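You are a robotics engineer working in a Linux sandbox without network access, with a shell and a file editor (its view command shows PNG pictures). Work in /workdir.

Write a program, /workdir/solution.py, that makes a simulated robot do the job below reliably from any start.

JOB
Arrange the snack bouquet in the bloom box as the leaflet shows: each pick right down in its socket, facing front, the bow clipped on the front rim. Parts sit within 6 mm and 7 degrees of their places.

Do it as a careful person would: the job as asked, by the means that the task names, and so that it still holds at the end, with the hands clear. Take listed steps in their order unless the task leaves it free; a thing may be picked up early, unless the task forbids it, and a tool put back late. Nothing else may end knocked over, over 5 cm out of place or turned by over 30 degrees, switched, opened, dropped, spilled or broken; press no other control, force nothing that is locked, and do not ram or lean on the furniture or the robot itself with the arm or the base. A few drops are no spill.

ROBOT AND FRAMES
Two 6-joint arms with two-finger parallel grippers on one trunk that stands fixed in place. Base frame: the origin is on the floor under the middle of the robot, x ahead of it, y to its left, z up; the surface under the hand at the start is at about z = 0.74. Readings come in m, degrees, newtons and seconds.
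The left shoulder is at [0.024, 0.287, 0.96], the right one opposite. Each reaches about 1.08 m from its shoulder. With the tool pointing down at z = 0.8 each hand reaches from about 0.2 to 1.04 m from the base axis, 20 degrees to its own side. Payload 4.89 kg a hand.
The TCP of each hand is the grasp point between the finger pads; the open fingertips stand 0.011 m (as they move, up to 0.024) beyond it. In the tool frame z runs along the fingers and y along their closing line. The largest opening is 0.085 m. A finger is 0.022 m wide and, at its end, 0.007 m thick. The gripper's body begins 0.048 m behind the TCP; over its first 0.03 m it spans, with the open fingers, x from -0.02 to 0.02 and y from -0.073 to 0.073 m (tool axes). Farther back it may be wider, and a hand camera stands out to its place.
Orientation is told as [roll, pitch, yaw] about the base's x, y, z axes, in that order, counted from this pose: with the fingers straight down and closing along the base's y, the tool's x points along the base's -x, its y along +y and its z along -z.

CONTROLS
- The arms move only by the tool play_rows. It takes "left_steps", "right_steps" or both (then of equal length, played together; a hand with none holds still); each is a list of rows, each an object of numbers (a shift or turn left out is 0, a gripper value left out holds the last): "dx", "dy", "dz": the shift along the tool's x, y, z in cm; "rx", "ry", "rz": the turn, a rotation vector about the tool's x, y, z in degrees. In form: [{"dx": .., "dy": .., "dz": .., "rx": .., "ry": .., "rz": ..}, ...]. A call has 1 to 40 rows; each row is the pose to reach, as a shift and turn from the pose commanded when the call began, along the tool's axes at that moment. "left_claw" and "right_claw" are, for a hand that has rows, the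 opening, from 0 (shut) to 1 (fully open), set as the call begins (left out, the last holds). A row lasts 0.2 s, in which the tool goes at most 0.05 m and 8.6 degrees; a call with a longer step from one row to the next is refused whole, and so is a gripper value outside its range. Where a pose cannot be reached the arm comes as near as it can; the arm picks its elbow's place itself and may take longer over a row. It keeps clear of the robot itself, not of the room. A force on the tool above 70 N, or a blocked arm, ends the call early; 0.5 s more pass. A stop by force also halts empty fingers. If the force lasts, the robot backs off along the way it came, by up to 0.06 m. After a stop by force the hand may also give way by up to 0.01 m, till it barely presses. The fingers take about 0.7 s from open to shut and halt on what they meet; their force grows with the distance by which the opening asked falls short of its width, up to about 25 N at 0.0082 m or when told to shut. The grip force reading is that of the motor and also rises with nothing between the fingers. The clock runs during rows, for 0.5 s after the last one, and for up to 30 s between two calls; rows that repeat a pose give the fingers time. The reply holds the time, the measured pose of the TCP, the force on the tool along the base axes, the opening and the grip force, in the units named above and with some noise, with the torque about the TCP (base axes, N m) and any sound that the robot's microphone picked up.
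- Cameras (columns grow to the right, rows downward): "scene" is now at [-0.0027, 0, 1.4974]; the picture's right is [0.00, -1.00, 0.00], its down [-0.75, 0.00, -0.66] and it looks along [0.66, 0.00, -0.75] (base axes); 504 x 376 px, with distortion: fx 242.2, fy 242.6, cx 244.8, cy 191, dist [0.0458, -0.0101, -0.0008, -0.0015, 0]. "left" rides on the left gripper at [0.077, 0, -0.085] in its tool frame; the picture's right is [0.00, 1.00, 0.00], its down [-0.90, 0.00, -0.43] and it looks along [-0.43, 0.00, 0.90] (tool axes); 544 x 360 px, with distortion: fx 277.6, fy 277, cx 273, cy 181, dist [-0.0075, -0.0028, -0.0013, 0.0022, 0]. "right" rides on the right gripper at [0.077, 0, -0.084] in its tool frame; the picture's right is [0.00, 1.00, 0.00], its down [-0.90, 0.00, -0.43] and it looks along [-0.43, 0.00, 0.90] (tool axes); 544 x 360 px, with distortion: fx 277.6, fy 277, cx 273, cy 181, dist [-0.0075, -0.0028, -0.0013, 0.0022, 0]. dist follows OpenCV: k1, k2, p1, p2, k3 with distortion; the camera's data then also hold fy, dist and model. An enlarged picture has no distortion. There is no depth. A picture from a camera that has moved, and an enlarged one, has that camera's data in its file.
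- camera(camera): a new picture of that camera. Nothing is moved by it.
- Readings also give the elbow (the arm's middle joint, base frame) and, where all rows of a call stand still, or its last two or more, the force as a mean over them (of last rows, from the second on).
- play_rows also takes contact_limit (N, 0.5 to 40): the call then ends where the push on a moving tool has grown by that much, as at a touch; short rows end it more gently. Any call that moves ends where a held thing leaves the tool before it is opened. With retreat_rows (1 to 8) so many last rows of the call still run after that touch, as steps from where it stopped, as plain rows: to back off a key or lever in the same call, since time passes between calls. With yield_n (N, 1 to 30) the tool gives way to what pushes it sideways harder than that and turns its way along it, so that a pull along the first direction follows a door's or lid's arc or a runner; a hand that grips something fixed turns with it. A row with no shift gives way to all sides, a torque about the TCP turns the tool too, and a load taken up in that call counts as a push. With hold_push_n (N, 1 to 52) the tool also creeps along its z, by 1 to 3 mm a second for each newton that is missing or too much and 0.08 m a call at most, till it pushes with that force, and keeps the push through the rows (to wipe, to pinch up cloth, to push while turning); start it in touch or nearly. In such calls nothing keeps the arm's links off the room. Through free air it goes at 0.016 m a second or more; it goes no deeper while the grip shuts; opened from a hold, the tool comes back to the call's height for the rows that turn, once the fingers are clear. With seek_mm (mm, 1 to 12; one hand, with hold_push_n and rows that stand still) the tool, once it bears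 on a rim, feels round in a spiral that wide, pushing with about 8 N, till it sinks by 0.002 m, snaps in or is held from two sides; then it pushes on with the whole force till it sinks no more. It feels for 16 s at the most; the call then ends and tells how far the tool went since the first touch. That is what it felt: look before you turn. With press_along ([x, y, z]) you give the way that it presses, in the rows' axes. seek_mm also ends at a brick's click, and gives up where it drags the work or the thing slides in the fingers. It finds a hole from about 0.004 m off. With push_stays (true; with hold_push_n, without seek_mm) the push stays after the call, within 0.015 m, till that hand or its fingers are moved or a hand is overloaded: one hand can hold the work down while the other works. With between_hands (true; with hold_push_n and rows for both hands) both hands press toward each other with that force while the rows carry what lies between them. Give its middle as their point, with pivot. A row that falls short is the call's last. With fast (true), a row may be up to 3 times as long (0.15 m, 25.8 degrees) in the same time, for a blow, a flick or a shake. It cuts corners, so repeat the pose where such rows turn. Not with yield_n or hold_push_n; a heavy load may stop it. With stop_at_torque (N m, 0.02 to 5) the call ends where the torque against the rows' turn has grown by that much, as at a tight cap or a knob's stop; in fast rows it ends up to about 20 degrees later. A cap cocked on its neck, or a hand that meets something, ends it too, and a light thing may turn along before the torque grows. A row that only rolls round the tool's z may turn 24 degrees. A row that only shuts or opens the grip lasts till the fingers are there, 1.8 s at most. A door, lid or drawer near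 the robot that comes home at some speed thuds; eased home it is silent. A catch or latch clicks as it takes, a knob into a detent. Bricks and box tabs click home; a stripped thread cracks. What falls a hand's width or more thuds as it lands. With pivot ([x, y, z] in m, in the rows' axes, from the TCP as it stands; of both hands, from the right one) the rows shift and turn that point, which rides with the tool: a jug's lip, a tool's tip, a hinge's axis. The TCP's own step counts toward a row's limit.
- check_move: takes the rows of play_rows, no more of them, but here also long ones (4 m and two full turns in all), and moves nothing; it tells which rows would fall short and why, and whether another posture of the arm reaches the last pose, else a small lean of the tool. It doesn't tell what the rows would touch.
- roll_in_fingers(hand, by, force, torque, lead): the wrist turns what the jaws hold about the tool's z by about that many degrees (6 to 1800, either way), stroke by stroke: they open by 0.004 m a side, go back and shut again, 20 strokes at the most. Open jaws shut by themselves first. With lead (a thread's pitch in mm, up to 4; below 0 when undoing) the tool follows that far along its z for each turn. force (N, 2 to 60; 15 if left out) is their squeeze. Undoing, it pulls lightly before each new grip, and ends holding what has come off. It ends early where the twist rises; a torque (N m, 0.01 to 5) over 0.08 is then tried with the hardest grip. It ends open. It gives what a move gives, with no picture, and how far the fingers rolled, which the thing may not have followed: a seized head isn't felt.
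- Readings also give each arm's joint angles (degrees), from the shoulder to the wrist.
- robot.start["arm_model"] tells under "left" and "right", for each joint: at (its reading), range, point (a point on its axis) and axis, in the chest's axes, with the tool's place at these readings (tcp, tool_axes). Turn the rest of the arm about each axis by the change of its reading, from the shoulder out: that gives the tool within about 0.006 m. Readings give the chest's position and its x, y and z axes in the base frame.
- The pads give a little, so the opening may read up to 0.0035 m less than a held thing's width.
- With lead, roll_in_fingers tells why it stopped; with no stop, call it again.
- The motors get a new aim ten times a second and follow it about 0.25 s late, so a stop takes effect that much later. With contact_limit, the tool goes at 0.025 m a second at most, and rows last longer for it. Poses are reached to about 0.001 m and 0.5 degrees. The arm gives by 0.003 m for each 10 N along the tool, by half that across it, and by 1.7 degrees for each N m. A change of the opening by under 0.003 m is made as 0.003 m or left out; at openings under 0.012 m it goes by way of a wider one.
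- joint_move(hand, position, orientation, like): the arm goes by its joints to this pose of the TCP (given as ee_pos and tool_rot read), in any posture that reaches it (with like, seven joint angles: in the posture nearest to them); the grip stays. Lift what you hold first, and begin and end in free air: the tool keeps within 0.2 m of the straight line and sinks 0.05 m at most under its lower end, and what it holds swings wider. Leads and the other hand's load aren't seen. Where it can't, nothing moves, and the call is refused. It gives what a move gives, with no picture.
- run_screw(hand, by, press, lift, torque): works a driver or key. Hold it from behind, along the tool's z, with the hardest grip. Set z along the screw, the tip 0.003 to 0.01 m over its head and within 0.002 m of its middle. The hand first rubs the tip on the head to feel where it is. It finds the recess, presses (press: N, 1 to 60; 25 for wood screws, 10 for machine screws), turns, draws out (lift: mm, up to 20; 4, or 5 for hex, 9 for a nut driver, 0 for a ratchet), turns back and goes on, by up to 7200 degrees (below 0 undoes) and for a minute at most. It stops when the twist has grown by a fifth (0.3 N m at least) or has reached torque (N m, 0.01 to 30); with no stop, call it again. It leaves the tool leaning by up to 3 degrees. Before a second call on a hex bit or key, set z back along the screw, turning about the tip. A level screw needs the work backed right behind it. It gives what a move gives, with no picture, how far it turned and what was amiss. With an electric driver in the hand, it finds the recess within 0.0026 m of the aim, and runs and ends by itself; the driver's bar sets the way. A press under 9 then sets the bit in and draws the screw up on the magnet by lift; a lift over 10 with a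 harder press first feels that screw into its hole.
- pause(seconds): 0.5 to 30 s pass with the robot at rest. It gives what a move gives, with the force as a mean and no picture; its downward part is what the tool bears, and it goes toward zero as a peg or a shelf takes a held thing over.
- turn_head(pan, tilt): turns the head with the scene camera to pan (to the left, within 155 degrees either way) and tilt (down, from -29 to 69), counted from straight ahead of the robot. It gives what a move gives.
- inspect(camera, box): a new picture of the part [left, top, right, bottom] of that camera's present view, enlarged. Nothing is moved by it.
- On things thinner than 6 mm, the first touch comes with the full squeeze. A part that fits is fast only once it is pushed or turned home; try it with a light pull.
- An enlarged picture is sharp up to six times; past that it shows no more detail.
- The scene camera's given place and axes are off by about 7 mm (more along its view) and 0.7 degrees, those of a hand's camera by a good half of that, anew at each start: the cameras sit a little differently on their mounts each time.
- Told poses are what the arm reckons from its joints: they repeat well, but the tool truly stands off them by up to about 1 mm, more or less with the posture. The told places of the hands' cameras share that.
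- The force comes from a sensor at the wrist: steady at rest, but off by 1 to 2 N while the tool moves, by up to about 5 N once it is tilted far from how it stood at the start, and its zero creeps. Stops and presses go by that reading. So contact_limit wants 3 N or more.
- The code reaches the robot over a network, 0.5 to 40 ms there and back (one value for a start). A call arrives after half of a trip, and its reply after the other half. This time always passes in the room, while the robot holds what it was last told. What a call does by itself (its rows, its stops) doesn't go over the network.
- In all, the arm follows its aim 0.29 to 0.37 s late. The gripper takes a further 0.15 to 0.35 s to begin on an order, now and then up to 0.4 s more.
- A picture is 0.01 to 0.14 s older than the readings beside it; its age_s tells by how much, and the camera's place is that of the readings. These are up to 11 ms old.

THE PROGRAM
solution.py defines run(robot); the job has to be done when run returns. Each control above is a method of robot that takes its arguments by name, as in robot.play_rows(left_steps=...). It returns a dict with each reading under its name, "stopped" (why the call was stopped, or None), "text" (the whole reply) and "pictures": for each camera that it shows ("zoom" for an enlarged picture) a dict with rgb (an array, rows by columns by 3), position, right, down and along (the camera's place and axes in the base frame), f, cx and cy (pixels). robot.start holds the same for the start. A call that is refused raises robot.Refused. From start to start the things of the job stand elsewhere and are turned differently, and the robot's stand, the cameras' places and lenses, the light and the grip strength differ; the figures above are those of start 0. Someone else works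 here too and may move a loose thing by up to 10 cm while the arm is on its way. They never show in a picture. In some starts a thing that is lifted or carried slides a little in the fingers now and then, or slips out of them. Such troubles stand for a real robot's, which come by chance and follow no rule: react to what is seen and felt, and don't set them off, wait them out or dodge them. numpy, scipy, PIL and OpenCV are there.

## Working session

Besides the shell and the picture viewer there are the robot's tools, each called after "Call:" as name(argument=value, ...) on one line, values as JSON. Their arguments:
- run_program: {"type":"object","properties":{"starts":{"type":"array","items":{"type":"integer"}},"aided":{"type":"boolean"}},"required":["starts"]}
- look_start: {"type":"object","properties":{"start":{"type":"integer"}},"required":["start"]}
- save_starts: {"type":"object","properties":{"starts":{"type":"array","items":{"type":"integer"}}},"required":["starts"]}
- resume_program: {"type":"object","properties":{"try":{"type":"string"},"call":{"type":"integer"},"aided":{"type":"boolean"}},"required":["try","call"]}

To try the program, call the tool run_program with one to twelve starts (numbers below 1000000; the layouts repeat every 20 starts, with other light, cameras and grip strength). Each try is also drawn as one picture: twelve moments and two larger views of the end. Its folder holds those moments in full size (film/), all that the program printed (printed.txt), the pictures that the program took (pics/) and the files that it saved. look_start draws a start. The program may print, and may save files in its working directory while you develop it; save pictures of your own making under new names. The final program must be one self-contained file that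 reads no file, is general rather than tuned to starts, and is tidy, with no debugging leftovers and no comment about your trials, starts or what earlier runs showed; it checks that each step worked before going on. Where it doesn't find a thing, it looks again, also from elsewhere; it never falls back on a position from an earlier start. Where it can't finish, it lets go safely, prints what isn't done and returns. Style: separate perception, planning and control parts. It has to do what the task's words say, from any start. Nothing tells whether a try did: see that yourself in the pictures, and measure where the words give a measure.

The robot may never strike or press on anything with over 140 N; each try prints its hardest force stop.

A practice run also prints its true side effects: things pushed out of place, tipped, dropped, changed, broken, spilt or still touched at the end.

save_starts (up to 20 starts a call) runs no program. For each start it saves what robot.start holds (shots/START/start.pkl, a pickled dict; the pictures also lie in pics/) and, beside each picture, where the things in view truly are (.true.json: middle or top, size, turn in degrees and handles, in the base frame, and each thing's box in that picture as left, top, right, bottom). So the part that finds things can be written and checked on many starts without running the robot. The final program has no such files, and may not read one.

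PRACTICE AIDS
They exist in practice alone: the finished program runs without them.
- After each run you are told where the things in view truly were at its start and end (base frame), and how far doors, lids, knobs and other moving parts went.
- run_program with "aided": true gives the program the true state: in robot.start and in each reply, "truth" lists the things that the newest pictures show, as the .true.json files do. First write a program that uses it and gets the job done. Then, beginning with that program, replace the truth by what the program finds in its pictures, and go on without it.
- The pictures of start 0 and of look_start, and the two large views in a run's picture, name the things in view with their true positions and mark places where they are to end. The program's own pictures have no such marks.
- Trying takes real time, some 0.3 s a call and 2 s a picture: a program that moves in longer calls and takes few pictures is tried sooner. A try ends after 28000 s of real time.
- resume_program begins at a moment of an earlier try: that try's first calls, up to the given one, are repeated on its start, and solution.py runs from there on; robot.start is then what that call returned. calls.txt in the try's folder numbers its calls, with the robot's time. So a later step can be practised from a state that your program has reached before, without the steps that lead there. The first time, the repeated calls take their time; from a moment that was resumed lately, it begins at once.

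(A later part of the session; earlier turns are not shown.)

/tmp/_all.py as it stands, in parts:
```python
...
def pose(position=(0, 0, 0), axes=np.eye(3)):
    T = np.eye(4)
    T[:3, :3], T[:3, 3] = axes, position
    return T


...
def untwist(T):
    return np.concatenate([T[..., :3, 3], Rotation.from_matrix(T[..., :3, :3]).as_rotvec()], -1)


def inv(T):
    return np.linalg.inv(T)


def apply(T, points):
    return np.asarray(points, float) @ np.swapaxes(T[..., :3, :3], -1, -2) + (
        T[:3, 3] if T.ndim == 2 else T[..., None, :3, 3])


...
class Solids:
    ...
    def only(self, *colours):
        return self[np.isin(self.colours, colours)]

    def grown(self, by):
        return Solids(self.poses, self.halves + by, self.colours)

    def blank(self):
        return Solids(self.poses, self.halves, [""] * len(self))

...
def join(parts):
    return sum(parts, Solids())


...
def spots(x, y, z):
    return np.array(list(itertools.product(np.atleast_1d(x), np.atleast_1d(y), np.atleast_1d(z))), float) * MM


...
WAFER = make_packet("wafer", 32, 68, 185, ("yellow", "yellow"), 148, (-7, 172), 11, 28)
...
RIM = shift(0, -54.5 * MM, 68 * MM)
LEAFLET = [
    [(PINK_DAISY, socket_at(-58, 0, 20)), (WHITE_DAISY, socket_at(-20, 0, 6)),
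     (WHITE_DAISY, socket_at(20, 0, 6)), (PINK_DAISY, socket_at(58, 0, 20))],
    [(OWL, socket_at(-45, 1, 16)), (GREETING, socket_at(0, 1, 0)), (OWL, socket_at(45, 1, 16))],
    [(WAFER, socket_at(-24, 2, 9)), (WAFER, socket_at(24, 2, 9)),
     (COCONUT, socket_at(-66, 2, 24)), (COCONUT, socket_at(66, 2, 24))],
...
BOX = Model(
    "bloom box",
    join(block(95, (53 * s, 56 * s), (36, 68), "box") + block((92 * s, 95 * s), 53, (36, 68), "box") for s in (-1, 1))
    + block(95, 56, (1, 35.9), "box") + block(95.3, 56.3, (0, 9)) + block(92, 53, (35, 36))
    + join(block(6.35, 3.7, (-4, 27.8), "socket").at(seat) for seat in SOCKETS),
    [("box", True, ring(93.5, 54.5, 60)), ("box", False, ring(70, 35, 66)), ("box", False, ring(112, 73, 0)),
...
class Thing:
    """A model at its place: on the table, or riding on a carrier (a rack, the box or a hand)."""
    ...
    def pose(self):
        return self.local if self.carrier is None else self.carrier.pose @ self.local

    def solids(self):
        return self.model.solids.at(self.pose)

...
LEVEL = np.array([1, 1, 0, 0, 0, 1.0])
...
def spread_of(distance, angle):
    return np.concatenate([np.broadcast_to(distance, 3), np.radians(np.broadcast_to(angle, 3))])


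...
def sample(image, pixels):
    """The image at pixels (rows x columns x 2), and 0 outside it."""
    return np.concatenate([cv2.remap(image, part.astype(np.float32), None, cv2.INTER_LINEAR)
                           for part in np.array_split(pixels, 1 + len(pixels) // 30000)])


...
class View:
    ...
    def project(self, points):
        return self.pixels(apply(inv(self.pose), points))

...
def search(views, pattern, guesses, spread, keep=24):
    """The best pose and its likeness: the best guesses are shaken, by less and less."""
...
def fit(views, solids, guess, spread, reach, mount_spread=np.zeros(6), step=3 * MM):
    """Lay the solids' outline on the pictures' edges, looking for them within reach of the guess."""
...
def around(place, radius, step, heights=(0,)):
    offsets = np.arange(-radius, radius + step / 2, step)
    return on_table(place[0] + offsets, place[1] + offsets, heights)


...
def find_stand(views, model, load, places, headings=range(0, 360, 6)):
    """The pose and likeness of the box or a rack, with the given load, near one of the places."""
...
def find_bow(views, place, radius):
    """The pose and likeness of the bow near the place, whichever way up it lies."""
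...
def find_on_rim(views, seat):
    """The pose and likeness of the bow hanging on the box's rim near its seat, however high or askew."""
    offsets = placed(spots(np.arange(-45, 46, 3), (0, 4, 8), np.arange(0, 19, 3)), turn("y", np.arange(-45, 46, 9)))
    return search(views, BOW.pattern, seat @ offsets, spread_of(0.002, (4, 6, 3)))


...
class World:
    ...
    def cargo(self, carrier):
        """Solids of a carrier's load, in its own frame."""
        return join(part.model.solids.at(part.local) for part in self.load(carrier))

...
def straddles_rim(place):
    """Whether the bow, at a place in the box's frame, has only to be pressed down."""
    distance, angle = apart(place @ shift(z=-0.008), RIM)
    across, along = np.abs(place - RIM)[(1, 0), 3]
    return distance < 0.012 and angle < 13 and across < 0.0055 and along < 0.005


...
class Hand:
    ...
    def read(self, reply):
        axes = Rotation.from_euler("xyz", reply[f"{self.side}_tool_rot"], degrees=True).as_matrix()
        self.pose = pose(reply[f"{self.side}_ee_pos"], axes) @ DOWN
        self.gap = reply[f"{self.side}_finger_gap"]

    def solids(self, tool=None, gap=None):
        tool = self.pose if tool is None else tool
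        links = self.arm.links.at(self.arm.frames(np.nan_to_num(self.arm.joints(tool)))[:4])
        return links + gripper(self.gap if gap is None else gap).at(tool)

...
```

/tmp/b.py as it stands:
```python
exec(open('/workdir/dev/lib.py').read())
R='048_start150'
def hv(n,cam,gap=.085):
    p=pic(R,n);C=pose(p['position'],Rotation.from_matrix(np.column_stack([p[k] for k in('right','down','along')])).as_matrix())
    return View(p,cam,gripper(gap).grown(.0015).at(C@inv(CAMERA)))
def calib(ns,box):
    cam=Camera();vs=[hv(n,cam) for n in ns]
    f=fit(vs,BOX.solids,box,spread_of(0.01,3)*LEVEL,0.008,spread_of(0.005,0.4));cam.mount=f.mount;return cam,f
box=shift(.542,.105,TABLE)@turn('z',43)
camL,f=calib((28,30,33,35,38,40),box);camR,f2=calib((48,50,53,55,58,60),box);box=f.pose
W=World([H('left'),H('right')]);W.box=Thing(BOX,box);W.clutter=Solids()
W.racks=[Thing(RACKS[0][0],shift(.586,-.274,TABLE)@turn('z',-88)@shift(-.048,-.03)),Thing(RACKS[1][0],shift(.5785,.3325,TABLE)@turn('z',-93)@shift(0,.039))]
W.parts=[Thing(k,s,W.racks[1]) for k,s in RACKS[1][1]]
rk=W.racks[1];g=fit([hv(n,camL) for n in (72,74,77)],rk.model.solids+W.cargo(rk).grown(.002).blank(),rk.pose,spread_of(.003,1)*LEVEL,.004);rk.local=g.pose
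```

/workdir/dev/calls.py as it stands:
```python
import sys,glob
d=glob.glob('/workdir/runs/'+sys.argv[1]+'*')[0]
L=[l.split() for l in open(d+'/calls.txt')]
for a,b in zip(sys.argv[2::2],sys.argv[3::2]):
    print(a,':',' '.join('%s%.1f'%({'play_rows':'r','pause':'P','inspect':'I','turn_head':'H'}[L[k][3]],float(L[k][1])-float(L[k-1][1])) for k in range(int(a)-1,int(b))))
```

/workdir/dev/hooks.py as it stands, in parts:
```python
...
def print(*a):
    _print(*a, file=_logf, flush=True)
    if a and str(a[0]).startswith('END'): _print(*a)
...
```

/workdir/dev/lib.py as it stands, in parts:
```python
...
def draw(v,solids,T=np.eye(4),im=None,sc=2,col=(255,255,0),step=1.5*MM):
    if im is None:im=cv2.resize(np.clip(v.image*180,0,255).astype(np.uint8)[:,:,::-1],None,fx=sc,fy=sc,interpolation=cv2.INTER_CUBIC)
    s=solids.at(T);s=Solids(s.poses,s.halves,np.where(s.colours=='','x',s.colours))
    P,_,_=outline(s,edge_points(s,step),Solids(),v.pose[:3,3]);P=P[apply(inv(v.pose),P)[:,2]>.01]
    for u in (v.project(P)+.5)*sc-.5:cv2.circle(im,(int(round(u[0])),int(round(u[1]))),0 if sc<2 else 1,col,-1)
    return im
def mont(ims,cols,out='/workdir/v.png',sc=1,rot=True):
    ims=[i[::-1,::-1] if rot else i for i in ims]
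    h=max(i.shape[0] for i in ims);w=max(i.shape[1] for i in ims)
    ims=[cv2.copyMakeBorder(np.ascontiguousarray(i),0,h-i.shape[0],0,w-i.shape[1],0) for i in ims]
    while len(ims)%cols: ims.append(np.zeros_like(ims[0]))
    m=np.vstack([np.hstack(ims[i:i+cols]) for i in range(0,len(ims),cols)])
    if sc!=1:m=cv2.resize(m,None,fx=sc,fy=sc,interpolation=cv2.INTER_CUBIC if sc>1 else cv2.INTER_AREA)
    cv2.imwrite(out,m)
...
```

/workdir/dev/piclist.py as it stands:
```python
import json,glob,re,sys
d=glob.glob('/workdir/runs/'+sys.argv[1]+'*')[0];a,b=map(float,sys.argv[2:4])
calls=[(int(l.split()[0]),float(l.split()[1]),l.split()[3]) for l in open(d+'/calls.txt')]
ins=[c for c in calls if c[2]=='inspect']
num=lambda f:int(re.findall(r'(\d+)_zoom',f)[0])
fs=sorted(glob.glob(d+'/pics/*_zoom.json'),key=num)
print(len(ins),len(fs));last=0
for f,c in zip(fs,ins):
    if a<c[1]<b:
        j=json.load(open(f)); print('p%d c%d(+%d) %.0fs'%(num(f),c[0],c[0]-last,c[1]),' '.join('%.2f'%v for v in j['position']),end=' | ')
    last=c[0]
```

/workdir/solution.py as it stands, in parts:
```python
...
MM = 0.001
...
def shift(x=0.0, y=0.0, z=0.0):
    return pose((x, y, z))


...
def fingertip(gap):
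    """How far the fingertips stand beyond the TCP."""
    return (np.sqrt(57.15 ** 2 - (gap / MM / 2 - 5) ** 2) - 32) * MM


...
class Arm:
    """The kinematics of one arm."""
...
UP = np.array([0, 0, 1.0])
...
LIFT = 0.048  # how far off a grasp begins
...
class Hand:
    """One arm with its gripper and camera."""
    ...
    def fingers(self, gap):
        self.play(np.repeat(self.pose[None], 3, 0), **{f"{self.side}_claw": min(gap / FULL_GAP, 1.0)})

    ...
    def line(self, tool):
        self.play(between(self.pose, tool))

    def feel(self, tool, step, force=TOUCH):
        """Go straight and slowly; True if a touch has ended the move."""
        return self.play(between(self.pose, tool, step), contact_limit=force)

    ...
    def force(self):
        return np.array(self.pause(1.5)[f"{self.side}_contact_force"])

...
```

```bash
cd /workdir && cat > /tmp/d.py <<'E'
import glob,re,numpy as np
for f in sorted(glob.glob('runs/*/log.txt')):
    L=open(f).read().split('\n');i=0
    while i<len(L):
        if re.search(r'set_in \w+ bow',L[i]):
            F=[];end='';t=''
            for l in L[i+1:]:
                m=re.search(r' force \[(.*)\]',l)
                if m:F.append(np.array(m[1].split(),float))
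                if 'touch, left' in l and len(F)==1: t='T'
                if 'press_home' in l or 'EXC in set_in' in l: end='ok' if 'press' in l else l[-22:];break
            if len(F)>1: print(f[5:-8].replace('start',''),t,' '.join('%.1f'%(x-F[0])[2] for x in F[1:]),'' if end=='ok' else end,end=' | ')
        i+=1
E
python3 /tmp/d.py; python3 dev/piclist.py 048_start151 1550 1800
```

```text
024_0  17.0 7.5 0.9 -1.0 -2.5  | 024_1  15.0 7.2 1.2 -1.2 -5.0  | 025_10  15.8 5.6 1.6 -0.5 -2.3  | 025_12  17.1 6.1 0.2 -1.6  | 025_13  15.1 5.2 1.5 -0.1 -2.2  | 025_17  7.8 4.1 0.6 -1.2 -2.9  | 025_17  17.0 7.6 2.7 -1.5 -3.4  | 025_19  19.7 6.1 -1.0 -3.3  | 025_6  17.0 6.6 0.0 -3.0  | 026_24  14.1 5.7 2.4 0.2 -2.8  | 026_28  18.7 7.6 1.1 -1.2 -4.2 s now the measured one | 026_28  20.3 8.0 1.5 -0.8 0.8 0.8 1.2 d not go into its seat | 026_28  16.9 6.8 0.4 -1.9  | 026_33  9.1 3.3 -0.9 -2.9  | 026_40  16.0 6.8 0.3 -1.3 -3.5  | 026_43  12.0 4.1 0.1 -2.2  | 026_47  11.8 5.6 0.3 -2.7  | 026_49  15.0 5.4 0.8 -0.9 -3.1  | 026_54  15.3 6.5 1.2 -0.9 -2.8  | 028_60  18.4 7.7 0.9 -0.9 -2.5  | 028_61  17.4 7.9 1.8 -2.3  | 028_62  15.4 4.9 0.5 -1.7  | 028_63  20.3 7.9 1.5 -0.8 -2.4  | 028_64  15.7 7.6 4.0 0.7 -0.8 -3.4  | 028_65  13.8 5.8 -0.1 -2.3  | 028_66  19.9 7.9 0.6 -2.8  | 028_67  14.7 7.7 2.4 -2.8  | 028_68  15.8 6.1 1.8 -2.5  | 028_69  10.4 3.0 0.0 -2.7  | 028_70  17.4 8.1 1.5 -0.3 -2.7  | 028_71  13.2 4.7 0.0 -2.9  | 029_72  24.1 9.2 2.6 -1.1 -3.3  | 029_73  18.3 7.9 2.2 -0.1 -4.0  | 029_74  18.6 6.0 1.4 -2.3  | 029_75  20.1 7.1 0.4 -1.5 -3.2  | 029_76  17.2 5.4 0.3 -2.0  | 029_77  9.8 3.7 -0.2 -2.2  | 029_78  14.7 4.3 -0.3 -3.8  | 031_78  17.5 8.6 1.4 -0.7 -3.4  | 031_79  23.2 4.8 -0.5 -2.8  | 031_80  20.7 6.9 2.5 -1.5 -3.1  | 031_81  16.3 4.4 0.0 0.0 -2.2  | 031_82  -0.8 -0.8 -2.9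  | 031_83  13.7 5.8 1.2 -2.1  | 031_84  13.7 7.5 1.9 0.0 -2.3  | 031_85  15.2 4.5 0.3 -1.6  | 031_86  15.0 4.1 -0.5 -3.3  | 031_87  13.9 5.7 1.5 -0.9 -4.1  | 031_98  15.1 6.6 2.2 -2.8  | 031_99  15.4 3.5 -1.4 -4.5  | 032_88  14.2 6.0 2.5 -3.1  | 032_90  22.7 6.5 2.3 -1.6  | 032_91  18.1 6.4 1.4 -0.6 -2.9  | 032_92  23.4 7.9 3.2 -1.4 -3.4  | 032_93  19.4 5.1 1.1 -0.8 -2.7  | 032_94  7.7 3.9 -0.1 -2.4  | 032_95  18.8 4.6 0.0 -1.2 -4.0  | 032_96  15.2 2.7 0.2 -1.9  | 032_97  13.1 6.1 1.9 -1.9  | 035_108  12.8 5.3 1.6 -3.0  | 035_109  14.2 5.4 1.8 -2.2  | 035_110  14.9 5.1 0.7 -1.4 -4.7  | 035_111  9.9 2.0 -2.4  | 035_112  24.6 9.6 3.8 -0.9 -4.1  | 035_113  11.5 5.0 -0.5 -2.5  | 035_114  17.5 5.2 1.5 -0.7 -2.4  | 035_115  17.2 7.0 2.4 -0.5 -2.2  | 035_116  18.6 7.5 0.9 -1.7  | 035_117  13.7 3.8 0.4 -1.6  | 035_118  16.3 7.7 1.6 -1.0 -3.0  | 035_119  21.3 3.5 0.6 -4.4  | 047_1016  9.6 4.5 -0.5 -2.3  | 047_1027  16.4 6.9 2.9 -1.1 -4.3  | 047_1030  17.2 5.2 0.2 -2.1  | 047_133  15.7 6.8 1.1 -0.9 -2.8  | 047_138  10.5 4.4 0.1 -2.2  | 047_140  13.8 4.2 -0.3 -2.6  | 158 158
p714 c652(+13) 1556s 0.81 -0.09 1.14 | p716 c654(+2) 1558s 0.79 -0.21 1.20 | p718 c656(+2) 1564s 0.45 0.05 1.14 | p720 c658(+2) 1567s 0.62 0.15 1.14 | p725 c663(+5) 1579s 0.54 -0.37 0.95 | p726 c664(+1) 1579s 0.54 -0.37 0.95 | p738 c675(+11) 1609s 0.25 -0.14 1.02 | p741 c678(+3) 1614s 0.38 0.09 0.97 | p743 c680(+2) 1615s 0.44 -0.14 0.95 | p749 c686(+6) 1628s 0.56 -0.11 0.96 | p751 c688(+2) 1629s 0.56 -0.11 0.93 | p761 c698(+10) 1654s 0.60 -0.17 1.02 | p765 c702(+4) 1662s 0.34 0.05 0.97 | p767 c704(+2) 1664s 0.40 -0.17 0.94 | p772 c709(+5) 1676s 0.56 -0.12 0.96 | p774 c711(+2) 1677s 0.56 -0.12 0.93 | p793 c729(+18) 1720s 0.41 -0.16 1.12 | p810 c746(+17) 1771s 0.76 -0.25 1.15 | p812 c748(+2) 1773s 0.65 -0.31 1.15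 | p815 c750(+2) 1778s 0.36 -0.01 1.15 | p817 c752(+2) 1781s 0.59 0.16 1.15 | 
```

```bash
cd /workdir && cat > /tmp/c.py <<'E'
exec(open('/tmp/b.py').read())
W.parts=[Thing(k,s,W.box) for st in LEAFLET[:4] for k,s in st]
for ns in ((1561,1563,1565),(1569,1571,1573)):
  for name,cam in (('L',camL),):
    vs=[hv(n,cam) for n in ns]
    if ns[0]==1561:
        g,sc=find_stand(vs,BOX,W.parts,around(box[:3,3],.1,.008),43+np.arange(-48,49,4))
        f=fit(vs,BOX.solids+W.cargo(W.box).grown(.002).blank(),g,spread_of(.003,1)*LEVEL,.004)
        print(name,sc,f.share,f.visible,untwist(inv(box)@f.pose)*[1e3,1e3,1e3,57,57,57])
    T,s=find_on_rim(vs,f.pose@RIM);print(' rim',s,untwist(inv(f.pose@RIM)@T)*[1e3,1e3,1e3,57,57,57],straddles_rim(inv(f.pose)@T))
    T,s=find_bow(vs,T[:3,3],.08);print(' free',s,untwist(inv(f.pose@RIM)@T)*[1e3,1e3,1e3,57,57,57],straddles_rim(inv(f.pose)@T))
E
python3 /tmp/c.py;  python3 dev/calls.py 048_start151 688 698; python3 dev/piclist.py 048_start153 400 900| tr '|' '\n' | awk '{split($2,a,"[(+)]"); if (a[3]>3 || $6>1.4) printf "%s|", $0}'
```

```text
L 0.007001993274407331 0.20833333333333334 432 [-76.85 -83.54   0.     0.     0.    15.75]
 rim 0.09495367725691005 [48.35 -1.9  14.45 -8.78  0.95 -6.65] False
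 free 0.09427898696805699 [48.29 -1.67 14.71 -9.59  0.62 -5.61] False
 rim 0.14515717245706247 [ 46.56  -1.15   6.57 -11.98 -14.03 -13.25] False
 free 0.24936390329231478 [  15.45    7.65  -58.09 -109.85   52.5   -76.45] False
688 : I0.0 r2.7 r1.4 r2.4 r1.5 r3.2 r2.1 r5.0 r3.5 r2.4 I0.0
 p227 c190(+13) 435s 0.62 -0.58 1.13 | p259 c219(+9) 522s 0.69 -0.54 0.94 | p276 c235(+9) 566s 0.69 -0.55 0.94 | p288 c246(+4) 597s 0.62 -0.32 0.90 | p294 c251(+5) 605s -0.01 -0.03 1.50 | p298 c255(+4) 609s -0.01 -0.04 1.50 | p302 c259(+4) 613s -0.01 -0.04 1.50 | p305 c262(+3) 616s -0.01 -0.04 1.50 | p309 c266(+4) 620s -0.01 -0.04 1.50 | p313 c270(+4) 625s -0.01 -0.04 1.50 | p317 c274(+4) 629s -0.01 -0.04 1.50 | p320 c277(+3) 632s -0.01 -0.04 1.50 | p325 c281(+4) 636s -0.01 -0.04 1.50 | p329 c285(+4) 640s -0.01 -0.04 1.50 | p333 c289(+4) 644s -0.01 -0.04 1.50 | p341 c296(+7) 668s 0.61 -0.35 1.05 | p354 c309(+3) 703s -0.01 -0.04 1.50 | p374 c327(+6) 753s 0.44 -0.31 0.90 | p380 c333(+6) 776s 0.73 -0.25 1.08 | p386 c338(+5) 788s 0.32 -0.14 1.02 | p405 c356(+16) 842s 0.35 -0.30 0.94 | p416 c367(+6) 865s 0.68 -0.06 1.06 | p431 c381(+12) 897s 0.84 -0.19 1.10 |
```

```bash
cd /workdir && cat > /tmp/c.py <<'E'
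exec(open('/tmp/b.py').read())
W.parts=[Thing(k,s,W.box) for st in LEAFLET[:4] for k,s in st]
vs=[hv(n,camL) for n in (1447,1450,1452,1561,1563,1565)]
ims=[draw(v,BOX.solids.only('box'),box,sc=1,col=(0,0,255)) for v in vs]
vs=vs[3:]
g,sc=find_stand(vs,BOX,W.parts,around(box[:3,3],.15,.008),43+np.arange(-48,49,4))
print(sc,untwist(inv(box)@g)*[1e3,1e3,1e3,57,57,57])
ims+=[draw(v,BOX.solids.only('box'),g,sc=1,col=(0,0,255)) for v in vs]
mont(ims,3)
E
python3 /tmp/c.py
```

```text
0.007091106521164648 [-83.39 -83.7    0.     0.     0.    11.67]
```

View /workdir/v.png

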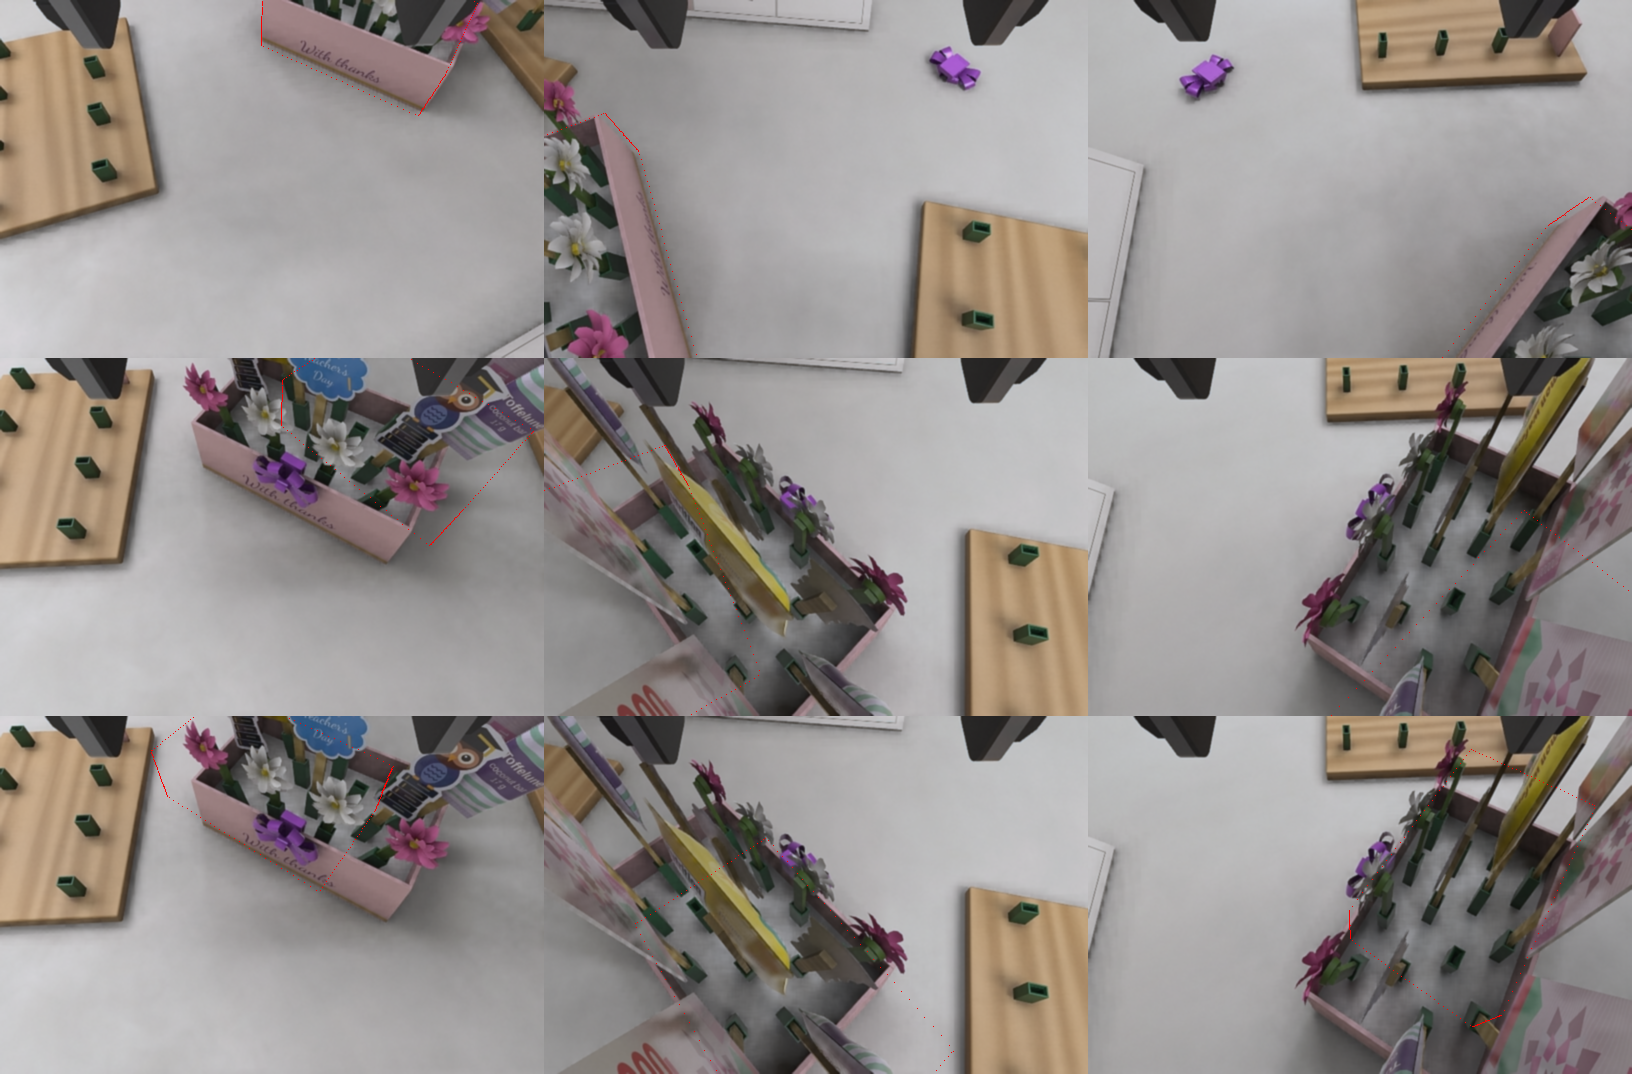

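```bash
cd /workdir; for r in runs/047* runs/035*; do echo -n "$(basename $r):$(grep -c STOP $r/log.txt) "; done; echo; for f in runs/0{28,31,32,35,47}*/log.txt; do awk -v f=$f '/STOP/{exit} / pinch /{p=$0;n=0} p!=""{n++; if(/touch, left/&&n<6){t=$0} if(/closed/&&t!=""){print substr(f,6,13),p,"|",t,"|",$0;p="";t=""} if(n>6){p="";t=""}}' $f; done | tr -s ' ' | cut -c1-170 | head -40
```

```text
047_start1016:0 047_start1027:0 047_start1030:0 047_start133:0 047_start138:0 047_start140:0 035_start108:2 035_start109:0 035_start110:2 035_start111:0 035_start112:0 035_start113:0 035_start114:3 035_start115:0 035_start116:2 035_start117:1 035_start118:0 035_start119:1 
028_start66/l 459 c204 pinch pink daisy right | 472 c208 touch, left [-0.39 -0.55 2.22] F [-0.1, 0.0, -0.4] gap 0.0153 | 475 c210 closed right 3.9 18.6 [0.0, -0.5, -0.5]
032_start88/l 547 c238 pinch white daisy left | 564 c243 touch, left [ 0.61 -0.4 1.39] F [0.2, 0.4, 0.8] gap 0.0219 | 567 c245 closed left 4.1000000000000005 32.1 [0.3, 0
032_start91/l 447 c200 pinch pink daisy left | 477 c209 touch, left [-0.6 -0.21 1.66] F [0.6, 0.8, 0.6] gap 0.0221 | 480 c211 closed left 4.1000000000000005 27.9 [1.2, 1.
032_start91/l 2472 c957 pinch money left | 2498 c965 touch, left [ 0.34 -0.39 2.88] F [0.8, -1.7, 2.0] gap 0.0221 | 2501 c967 closed left 8.200000000000001 32.1 [0.8, -1.
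032_start92/l 2547 c914 pinch money right | 2576 c921 touch, left [-0.09 0.07 2.24] F [-0.2, -0.5, 0.8] gap 0.0224 | 2579 c923 closed right 8.1 41.1 [-0.2, -0.6, 1.7]
032_start93/l 486 c206 pinch pink daisy right | 500 c210 touch, left [-0.29 0.11 2.9 ] F [0.0, 0.6, 0.7] gap 0.0216 | 503 c212 closed right 0.0 22.6 [0.1, 0.8, 0.4]
032_start93/l 530 c222 pinch pink daisy right | 544 c226 touch, left [0.04 0.21 1.19] F [-0.1, 0.2, 0.9] gap 0.0219 | 547 c228 closed right 0.0 22.2 [0.0, 0.2, 0.1]
032_start94/l 1060 c405 pinch greeting left | 1085 c412 touch, left [0.16 0.36 1.69] F [0.3, 0.2, 0.6] gap 0.0224 | 1088 c414 closed left 8.0 25.4 [0.4, 0.3, 1.3]
032_start94/l 1277 c464 pinch greeting right | 1290 c468 touch, left [ 0.14 -0.18 2.91] F [-0.5, 0.0, 2.3] gap 0.0224 | 1294 c470 closed right 8.0 25.8 [-0.5, 0.6, 1.9]
032_start94/l 2031 c758 pinch coconut left | 2048 c763 touch, left [-0.03 0.13 1.24] F [0.1, 0.7, 1.9] gap 0.0224 | 2051 c765 closed left 8.0 26.0 [-0.3, 0.7, 2.2]
032_start94/l 3553 c1102 pinch money right | 3570 c1107 touch, left [ 0.46 -0.17 2.25] F [-0.8, -0.3, 1.5] gap 0.022 | 3573 c1109 closed right 8.0 26.2 [-0.7, -0.1, 1.2]
032_start95/l 304 c130 pinch pink daisy left | 319 c134 touch, left [-0.23 -0.25 2.95] F [-0.2, 0.1, 0.5] gap 0.022 | 322 c136 closed left 4.1000000000000005 23.8 [0.2, -
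032_start95/l 2141 c761 pinch money right | 2159 c766 touch, left [-0.34 0.14 2.27] F [-0.2, 0.0, -0.4] gap 0.0215 | 2162 c768 closed right 8.1 27.8 [-0.5, -0.5, -0.1]
032_start96/l 843 c354 pinch greeting left | 870 c361 touch, left [0.34 0.25 2.07] F [-0.8, -1.1, 0.4] gap 0.0223 | 874 c363 closed left 8.1 24.1 [-1.1, -1.0, 0.2]
032_start96/l 1724 c669 pinch coconut left | 1740 c674 touch, left [-0.71 0.72 4.79] F [-0.4, 0.5, 0.8] gap 0.0143 | 1742 c676 closed left 8.1 24.1 [-0.6, 0.0, 0.0]
032_start96/l 2345 c855 pinch money right | 2374 c865 touch, left [-0.23 0.03 2.96] F [-0.1, -1.4, 0.6] gap 0.022 | 2377 c867 closed right 8.1 23.9 [0.2, -1.2, 0.6]
032_start96/l 2527 c898 pinch money right | 2556 c908 touch, left [-0.34 0.1 2.78] F [-0.1, -1.4, 0.2] gap 0.0239 | 2559 c910 closed right 8.1 24.4 [0.0, -1.3, -0.1]
032_start96/l 2705 c941 pinch money right | 2735 c951 touch, left [0.14 0.05 2.69] F [-0.2, -1.4, 0.4] gap 0.0239 | 2738 c953 closed right 8.1 23.5 [0.1, -1.3, 0.0]
032_start96/l 2878 c984 pinch money right | 2905 c993 touch, left [ 0.15 -0.37 2.9 ] F [-0.6, -1.1, 0.0] gap 0.0239 | 2908 c995 closed right 8.1 24.5 [-0.6, -0.9, -0.2]
032_start96/l 3070 c1035 pinch money right | 3097 c1044 touch, left [ 0.42 -0.12 2.44] F [-0.6, -0.9, -0.2] gap 0.0239 | 3100 c1046 closed right 8.1 23.6 [-0.5, -0.9, -1.
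032_start96/l 3242 c1077 pinch money right | 3269 c1086 touch, left [ 0.08 -0.18 2.7 ] F [-0.2, -1.2, -0.2] gap 0.0239 | 3272 c1088 closed right 8.1 23.8 [-0.1, -1.0, -0.
032_start96/l 3426 c1122 pinch money right | 3453 c1131 touch, left [ 0.49 -0.23 2.58] F [-0.3, -1.2, -0.7] gap 0.0239 | 3456 c1133 closed right 8.1 23.7 [-0.1, -1.3, -0.
032_start96/l 3602 c1165 pinch money right | 3630 c1174 touch, left [ 0.82 -0.46 2.49] F [-0.4, -1.5, -0.8] gap 0.0239 | 3633 c1176 closed right 8.1 24.0 [-0.2, -1.2, -1.
032_start96/l 3928 c1270 pinch money right | 3957 c1280 touch, left [0.35 0.33 2.83] F [-0.1, -1.3, -0.2] gap 0.022 | 3960 c1282 closed right 8.1 23.7 [0.1, -1.3, -0.5]
035_start112/ 490 c206 pinch pink daisy right | 504 c210 touch, left [-0.47 0.35 1.49] F [0.4, 0.4, 0.1] gap 0.0216 | 507 c212 closed right 3.9 26.5 [0.4, 0.4, -0.1]
035_start113/ 469 c198 pinch pink daisy right | 484 c202 touch, left [ 0.03 -0.55 3.26] F [0.4, -0.6, 0.5] gap 0.0224 | 487 c204 closed right 0.0 21.6 [0.2, -0.7, 0.4]
035_start113/ 513 c214 pinch pink daisy right | 532 c218 touch, left [-0.11 -0.16 2.99] F [0.2, -0.2, 1.6] gap 0.0224 | 535 c220 closed right 0.0 21.5 [0.3, -0.5, 1.1]
035_start114/ 477 c199 pinch white daisy right | 495 c203 touch, left [-0.08 0. 6.96] F [-0.1, 0.0, -0.8] gap 0.0143 | 498 c205 closed right 0.0 23.1 [0.2, 0.1, -1.0]
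047_start133/ 494 c209 pinch pink daisy right | 508 c213 touch, left [ 0.16 -0.29 2.89] F [0.0, -0.3, 0.3] gap 0.0222 | 512 c215 closed right 0.0 18.6 [0.1, -0.4, -0.4]
```

```bash
cd /workdir && cat > /tmp/head.py <<'E'


def mk(robot, side):
    np.set_printoptions(precision=4, suppress=True)
    hand = Hand.__new__(Hand)
    hand.robot, hand.side, hand.arm, hand.trail = robot, side, Arm(side), []
    hand.read(robot.start)
    return hand
E
cat > /tmp/exp.py <<'E'
def run(robot):
    hand = mk(robot, "left")
    top = hand.pose.copy(); goal = top @ shift(z=LIFT); gap = hand.gap
    print(top[:3, 2])
    for back in (0.0005, 0.001, 0.0015, 0.002):
        try:
            hand.feel(goal, 2 * MM); z = hand.pose[2, 3]; f = hand.force()
            hand.line(hand.pose @ shift(z=fingertip(hand.gap) - fingertip(0.008) - back))
            low = hand.pose.copy(); f2 = hand.force()
            hand.fingers(0); g = hand.gap
            hand.line(top); hand.fingers(0)
            robot.camera(camera="left")
            print("back", back, z, low[2, 3], f[2], f2[2], hand.force()[2], "gap", g, hand.gap)
            hand.feel(low, 2 * MM)
        except Trouble as t:
            print("TROUBLE", back, t)
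        hand.fingers(gap)
        hand.line(top)
E
cat src/*.py /tmp/head.py /tmp/exp.py > solution.py; sed -n 357,363p runs/032_start96/calls.txt
```

```text
357 857.9 s play_rows
358 862.5 s play_rows
359 865.0 s play_rows
360 865.0 s inspect
361 870.5 s play_rows
362 871.6 s play_rows
363 873.6 s play_rows
```

Call:
resume_program(try="032_start96", call=359)

```text
start 96: the program ran to its end; ended at 973 s after 48 calls; force stops 0; side effects: none; picture: runs/050_start96/film.png
truly, at the start (base frame, m): bloom box middle [0.582, 0.036, 0.774], turned -18.0 degrees; pink daisy pick middle [0.446, -0.289, 0.801], turned -75.0 degrees; white daisy pick middle [0.479, -0.181, 0.801], turned -75.0 degrees; white daisy pick middle [0.504, -0.274, 0.801], turned -75.0 degrees; pink daisy pick middle [0.553, -0.161, 0.771], turned 112.0 degrees; owl pick middle [0.601, -0.148, 0.828], turned -75.0 degrees; greeting pick middle [0.568, -0.256, 0.823], turned -75.0 degrees; owl pick middle [0.626, -0.241, 0.828], turned -75.0 degrees; coconut pick middle [0.591, 0.324, 0.76], turned 133.0 degrees; wafer pick middle [0.576, 0.279, 0.848], turned -82.0 degrees; wafer pick middle [0.59, 0.184, 0.848], turned -82.0 degrees; coconut pick middle [0.531, 0.175, 0.837], turned -82.0 degrees; money pick middle [0.64, 0.288, 0.874], turned -82.0 degrees; money pick middle [0.653, 0.193, 0.874], turned -82.0 degrees; money pick middle [0.699, 0.296, 0.874], turned -82.0 degrees; clip-on bow middle [0.422, -0.196, 0.786], turned -75.0 degrees
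truly, at the end (base frame, m): bloom box middle [0.582, 0.036, 0.774], turned -18.0 degrees; pink daisy pick middle [0.637, -0.03, 0.821], turned -21.0 degrees; owl pick middle [0.6, -0.148, 0.828], turned -75.0 degrees; greeting pick middle [0.476, -0.054, 0.742], turned -67.0 degrees; coconut pick middle [0.577, 0.344, 0.747], turned 116.0 degrees; wafer pick middle [0.576, 0.273, 0.848], turned -82.0 degrees; coconut pick middle [0.53, 0.173, 0.837], turned -82.0 degrees; money pick middle [0.639, 0.282, 0.874], turned -82.0 degrees; money pick middle [0.653, 0.189, 0.874], turned -82.0 degrees; money pick middle [0.698, 0.292, 0.874], turned -82.0 degrees; clip-on bow middle [0.423, -0.197, 0.786], turned -75.0 degrees; trimmings rack middle [0.529, -0.217, 0.77], turned -75.0 degrees; snack rack middle [0.621, 0.233, 0.759], turned -82.0 degrees; wafer snack box middle [0.57, -0.607, 0.777], turned -90.0 degrees; cracker snack box middle [0.57, -0.532, 0.777], turned -88.0 degrees; wafer snack box middle [0.625, -0.607, 0.777], turned -93.0 degrees
[ 0.2381  0.0973 -0.9664]
back 0.0005 0.766 0.7669 0.0 -0.8 -0.9 gap 0.0081 0.0081
back 0.001 0.7659 0.7672 -0.7 -0.8 -0.3 gap 0.0081 0.0081
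back 0.0015 0.7661 0.7678 0.1 -0.1 -1.6 gap 0.0081 0.0081
back 0.002 0.7662 0.7682 0.0 -0.6 -0.8 gap 0.0081 0.0081
```

```bash
cd /workdir && cat > /tmp/exp.py <<'E'
def run(robot):
    hand = mk(robot, "right")
    free = np.array([-3.1, 0.4, 1.3]); front = np.array([-1.0, 0, 0])
    def show(tag):
        f = hand.force() - free
        print(tag, np.round(hand.pose[[0, 2], 3] * 1000, 1), "up %.1f front %.1f" % (f @ UP, f @ front), hand.gap)
        return f
    try:
        for k in range(3):
            f = show("relieve")
            hand.line(pose(UP * (1 + max(f @ UP, 0) / 4) * MM) @ hand.pose)
        base = hand.pose.copy()
        for k in range(6):
            show("front"); hand.line(pose(front * 1.5 * MM) @ hand.pose)
        hand.line(base)
        for k in range(8):
            show("up"); hand.line(pose(UP * 1.5 * MM) @ hand.pose)
        robot.camera(camera="right")
        for k in range(4):
            show("front"); hand.line(pose(front * 5 * MM) @ hand.pose)
        show("end")
        robot.camera(camera="right")
    except Trouble as t:
        print("TROUBLE", t)
E
cat src/*.py /tmp/head.py /tmp/exp.py > solution.py
```

```text
(no output)
```

Call:
resume_program(try="047_start138", call=631)

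```text
start 138: the program ran to its end; ended at 1524 s after 46 calls; force stops 0; side effects: bq bow is still touched; picture: runs/051_start138/film.png
truly, at the start (base frame, m): bloom box middle [0.585, -0.068, 0.774], turned -88.0 degrees; pink daisy pick middle [0.528, -0.38, 0.801], turned -91.0 degrees; white daisy pick middle [0.589, -0.285, 0.801], turned -91.0 degrees; white daisy pick middle [0.588, -0.381, 0.801], turned -91.0 degrees; pink daisy pick middle [0.649, -0.285, 0.801], turned -91.0 degrees; owl pick middle [0.715, -0.286, 0.828], turned -91.0 degrees; greeting pick middle [0.654, -0.381, 0.823], turned -91.0 degrees; owl pick middle [0.714, -0.382, 0.828], turned -91.0 degrees; coconut pick middle [0.514, 0.208, 0.837], turned -88.0 degrees; wafer pick middle [0.573, 0.21, 0.848], turned -88.0 degrees; wafer pick middle [0.576, 0.114, 0.848], turned -88.0 degrees; coconut pick middle [0.516, 0.112, 0.837], turned -88.0 degrees; money pick middle [0.637, 0.212, 0.874], turned -88.0 degrees; money pick middle [0.64, 0.116, 0.874], turned -88.0 degrees; money pick middle [0.697, 0.213, 0.874], turned -88.0 degrees; clip-on bow middle [0.53, -0.284, 0.786], turned -91.0 degrees
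truly, at the end (base frame, m): bloom box middle [0.564, -0.066, 0.774], turned -89.0 degrees; pink daisy pick middle [0.517, 0.006, 0.821], turned -89.0 degrees; white daisy pick middle [0.518, -0.042, 0.823], turned -89.0 degrees; white daisy pick middle [0.519, -0.092, 0.823], turned -92.0 degrees; pink daisy pick middle [0.52, -0.141, 0.821], turned -91.0 degrees; owl pick middle [0.552, -0.131, 0.847], turned -90.0 degrees; greeting pick middle [0.55, -0.067, 0.845], turned -90.0 degrees; owl pick middle [0.549, -0.002, 0.847], turned -88.0 degrees; coconut pick middle [0.569, 0.033, 0.852], turned -90.0 degrees; wafer pick middle [0.569, -0.027, 0.869], turned -90.0 degrees; wafer pick middle [0.571, -0.105, 0.869], turned -88.0 degrees; coconut pick middle [0.573, -0.166, 0.852], turned -87.0 degrees; money pick middle [0.6, 0.017, 0.89], turned -90.0 degrees; money pick middle [0.601, -0.066, 0.896], turned -91.0 degrees; money pick middle [0.603, -0.149, 0.89], turned -90.0 degrees; clip-on bow middle [0.502, -0.067, 0.816], turned -89.0 degrees
relieve [504.3 812.2] up 10.5 front 2.7 0.0568
relieve [504.5 812.3] up 4.3 front 0.7 0.0568
relieve [504.6 812.4] up 0.0 front -0.2 0.0568
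front [504.5 812.5] up -3.9 front -1.4 0.0568
front [504.1 812.9] up -3.8 front -3.0 0.0568
front [502.9 812.6] up -4.4 front -6.3 0.0568
front [502.1 812.7] up -4.0 front -6.2 0.0568
front [500.4 812.7] up -4.1 front -6.8 0.0568
front [498.5 812.7] up -3.8 front -6.2 0.0568
up [501.7 813. ] up -3.3 front -0.3 0.0568
up [502.5 813.6] up -4.5 front -0.7 0.0568
up [503.1 815.3] up -6.0 front -3.3 0.0568
up [503.6 816.6] up -6.9 front -4.3 0.0568
up [503.2 817.6] up -7.6 front -5.1 0.0568
up [503.7 818.6] up -7.1 front -5.0 0.0568
up [503.6 820.8] up -7.4 front -4.8 0.0568
up [504.1 821.9] up -7.4 front -4.8 0.0568
front [503.7 824.1] up -7.3 front -4.6 0.0568
front [498.9 824. ] up -6.9 front -4.9 0.0568
front [493.4 823.8] up -6.2 front -3.8 0.0568
front [488.8 823.9] up -6.7 front -5.1 0.0568
end [482.9 825.2] up -0.6 front -3.4 0.0568
```

```bash
cd /workdir && cat > /tmp/c.py <<'E'
exec(open('/tmp/b.py').read())
w=min([p for p in W.parts if p.model is WAFER],key=lambda p:p.pose[1,3])
for n in (559,566,582):
    v=hv(n,camL);u=v.project(apply(w.pose@shift(z=.006),spots(0,-10,np.arange(72,186,8))))[None]
    r,b,br=sample(v.red,u)[0],sample(v.blue,u)[0],sample(v.image.max(2),u)[0]
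    print(n,(np.degrees(np.arctan2(b,r))%360).round(),np.hypot(r,b),br,sep='\n')
E
python3 /tmp/c.py; grep -n "find_loose.*wafer\|find_standing" runs/0[23][0-9]*/log.txt runs/047*/log.txt | tr -s ' ' | sed 's/runs\///;s/\/log.txt//;s/start//' | cut -c1-120 | awk -F: '{c[$1]++; if(c[$1]<=4)print}' | head -50
```

```text
559
[278. 276. 274. 251. 258. 256. 248. 246. 272. 275. 276. 274. 273. 274.   0.]
[1.61 1.7  0.11 0.32 0.4  0.59 0.33 0.58 1.92 0.53 1.93 0.51 1.83 1.27 0.  ]
[0.81 0.83 0.85 0.53 0.48 0.43 0.49 0.42 0.9  0.96 1.   1.07 0.99 0.85 0.  ]
566
[281. 282. 278. 268. 269. 261. 258. 248. 274. 275. 278. 273. 273. 275.   0.]
[1.2  0.97 0.16 0.16 0.18 0.26 0.17 0.25 1.01 0.61 1.56 0.52 1.75 0.95 0.  ]
[0.84 0.86 0.84 0.68 0.65 0.59 0.56 0.56 0.86 0.9  0.87 0.89 0.82 0.71 0.  ]
582
[284. 283. 252. 258. 246. 244. 240. 241. 275. 273. 273. 272. 272. 277. 284.]
[0.77 0.65 0.22 0.12 0.22 0.28 0.35 0.38 0.8  1.14 1.56 2.73 2.53 0.48 0.01]
[0.85 0.84 0.58 0.7  0.56 0.53 0.5  0.49 0.9  0.95 1.   1.03 0.98 0.89 1.13]
025_17:191: 770 c341 find_standing v73-75 owl -> 
025_18:104: 461 c194 find_standing v50-52 white daisy -> 
025_18:348: 1349 c554 find_loose v127-129 wafer -> (<[649. 51. 765.] 88> 0.176) 
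025_18:352: 1370 c562 find_loose v130-132 wafer -> (<[647. 51. 766.] 94> 0.213) 
025_18:484: 1653 c675 find_loose v168-170 wafer -> (<[ 489. -146. 753.] -65> 0.542) 
025_2:55: 250 c113 find_standing v34-36 white daisy -> 
025_2:541: 2224 c887 find_standing v202-204 money -> 
025_4:54: 263 c116 find_standing v34-36 white daisy -> <[ 674. -137. 768.] -91> 
025_7:224: 949 c375 find_standing v98-100 owl -> 
026_40:109: 442 c192 find_standing v49-51 pink daisy -> 
026_40:327: 1253 c498 find_loose v125-127 wafer -> (<[ 501. -203. 738.] 176> 0.097) 
026_40:328: 1272 c505 find_loose v128-130 wafer -> (<[ 542. -112. 884.] -17> 0.107) 
026_40:329: 1289 c511 find_loose v131-133 wafer -> (<[ 503. -182. 742.] -4> 0.164) 
026_51:96: 367 c168 find_standing v45-47 pink daisy -> 
026_51:234: 968 c399 find_standing v101-103 owl -> 
026_56:337: 1432 c592 find_standing v133-135 wafer -> 
026_56:339: 1450 c598 find_loose v136-138 wafer -> (<[657. 206. 754.] 101> 0.018) 
026_56:340: 1466 c604 find_loose v139-141 wafer -> (<[650. 197. 751.] 96> 0.013) 
026_56:341: 1491 c612 find_loose v142-144 wafer -> (<[678. -98. 903.] 16> 0.033) 
028_63:32: 175 c78 find_standing v28-30 pink daisy -> <[ 591. -403. 756.] -98> 
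028_71:246: 1018 c422 find_loose v98-100 wafer -> (<[ 425. -206. 752.] -153> 0.565) 
028_71:248: 1035 c428 find_loose v101-103 wafer -> (<[ 426. -209. 750.] -153> 0.632) 
028_71:253: 1051 c434 find_loose v104-106 wafer -> (<[ 424. -208. 751.] -153> 0.634) 
029_73:263: 1000 c396 find_standing v92-94 owl -> 
029_73:473: 1787 c698 find_standing v156-158 money -> 
029_75:102: 354 c152 find_standing v44-46 white daisy -> 
029_76:289: 1032 c429 find_standing v102-104 owl -> 
029_78:159: 537 c239 find_standing v60-62 owl -> 
029_78:220: 805 c331 find_standing v86-88 owl -> 
029_78:378: 1253 c507 find_loose v133-135 wafer -> (<[456. -50. 751.] -152> 0.581) 
029_78:381: 1275 c515 find_loose v136-138 wafer -> (<[455. -49. 753.] -153> 0.608) 
029_79:52: 205 c92 find_standing v31-33 pink daisy -> 
031_79:344: 1259 c511 find_standing v122-124 coconut -> 
031_87:105: 442 c191 find_standing v53-55 white daisy -> 
032_89:323: 1316 c522 find_standing v133-135 owl -> 
032_89:619: 2709 c1015 find_standing v274-276 coconut -> 
032_90:211: 908 c373 find_standing v87-89 owl -> 
032_90:374: 1682 c643 find_standing v151-153 wafer -> 
032_90:376: 1694 c649 find_loose v154-156 wafer -> (<[584. 209. 755.] 84> 0.442) 
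032_90:379: 1726 c661 find_loose v157-159 wafer -> (<[582. 210. 754.] 84> 0.554) 
032_91:98: 392 c179 find_standing v46-48 pink daisy -> 
032_91:146: 593 c258 find_standing v67-69 pink daisy -> 
032_92:187: 813 c332 find_standing v81-83 greeting -> 
032_92:342: 1535 c576 find_loose v128-130 wafer -> (<[331. 144. 753.] 21> 0.523) 
032_92:344: 1555 c583 find_loose v131-133 wafer -> (<[331. 146. 753.] 21> 0.555) 
032_92:349: 1572 c589 find_loose v134-136 wafer -> (<[331. 146. 752.] 21> 0.556) 
032_93:205: 866 c350 find_standing v89-91 owl -> <[ 838. -292. 756.] -84> 
032_93:257: 1051 c429 find_standing v103-105 greeting -> 
032_93:386: 1577 c637 find_standing v154-156 wafer -> 
032_93:388: 1595 c644 find_loose v157-159 wafer -> (<[ 595. -207. 742.] -105> 0.130) 
```

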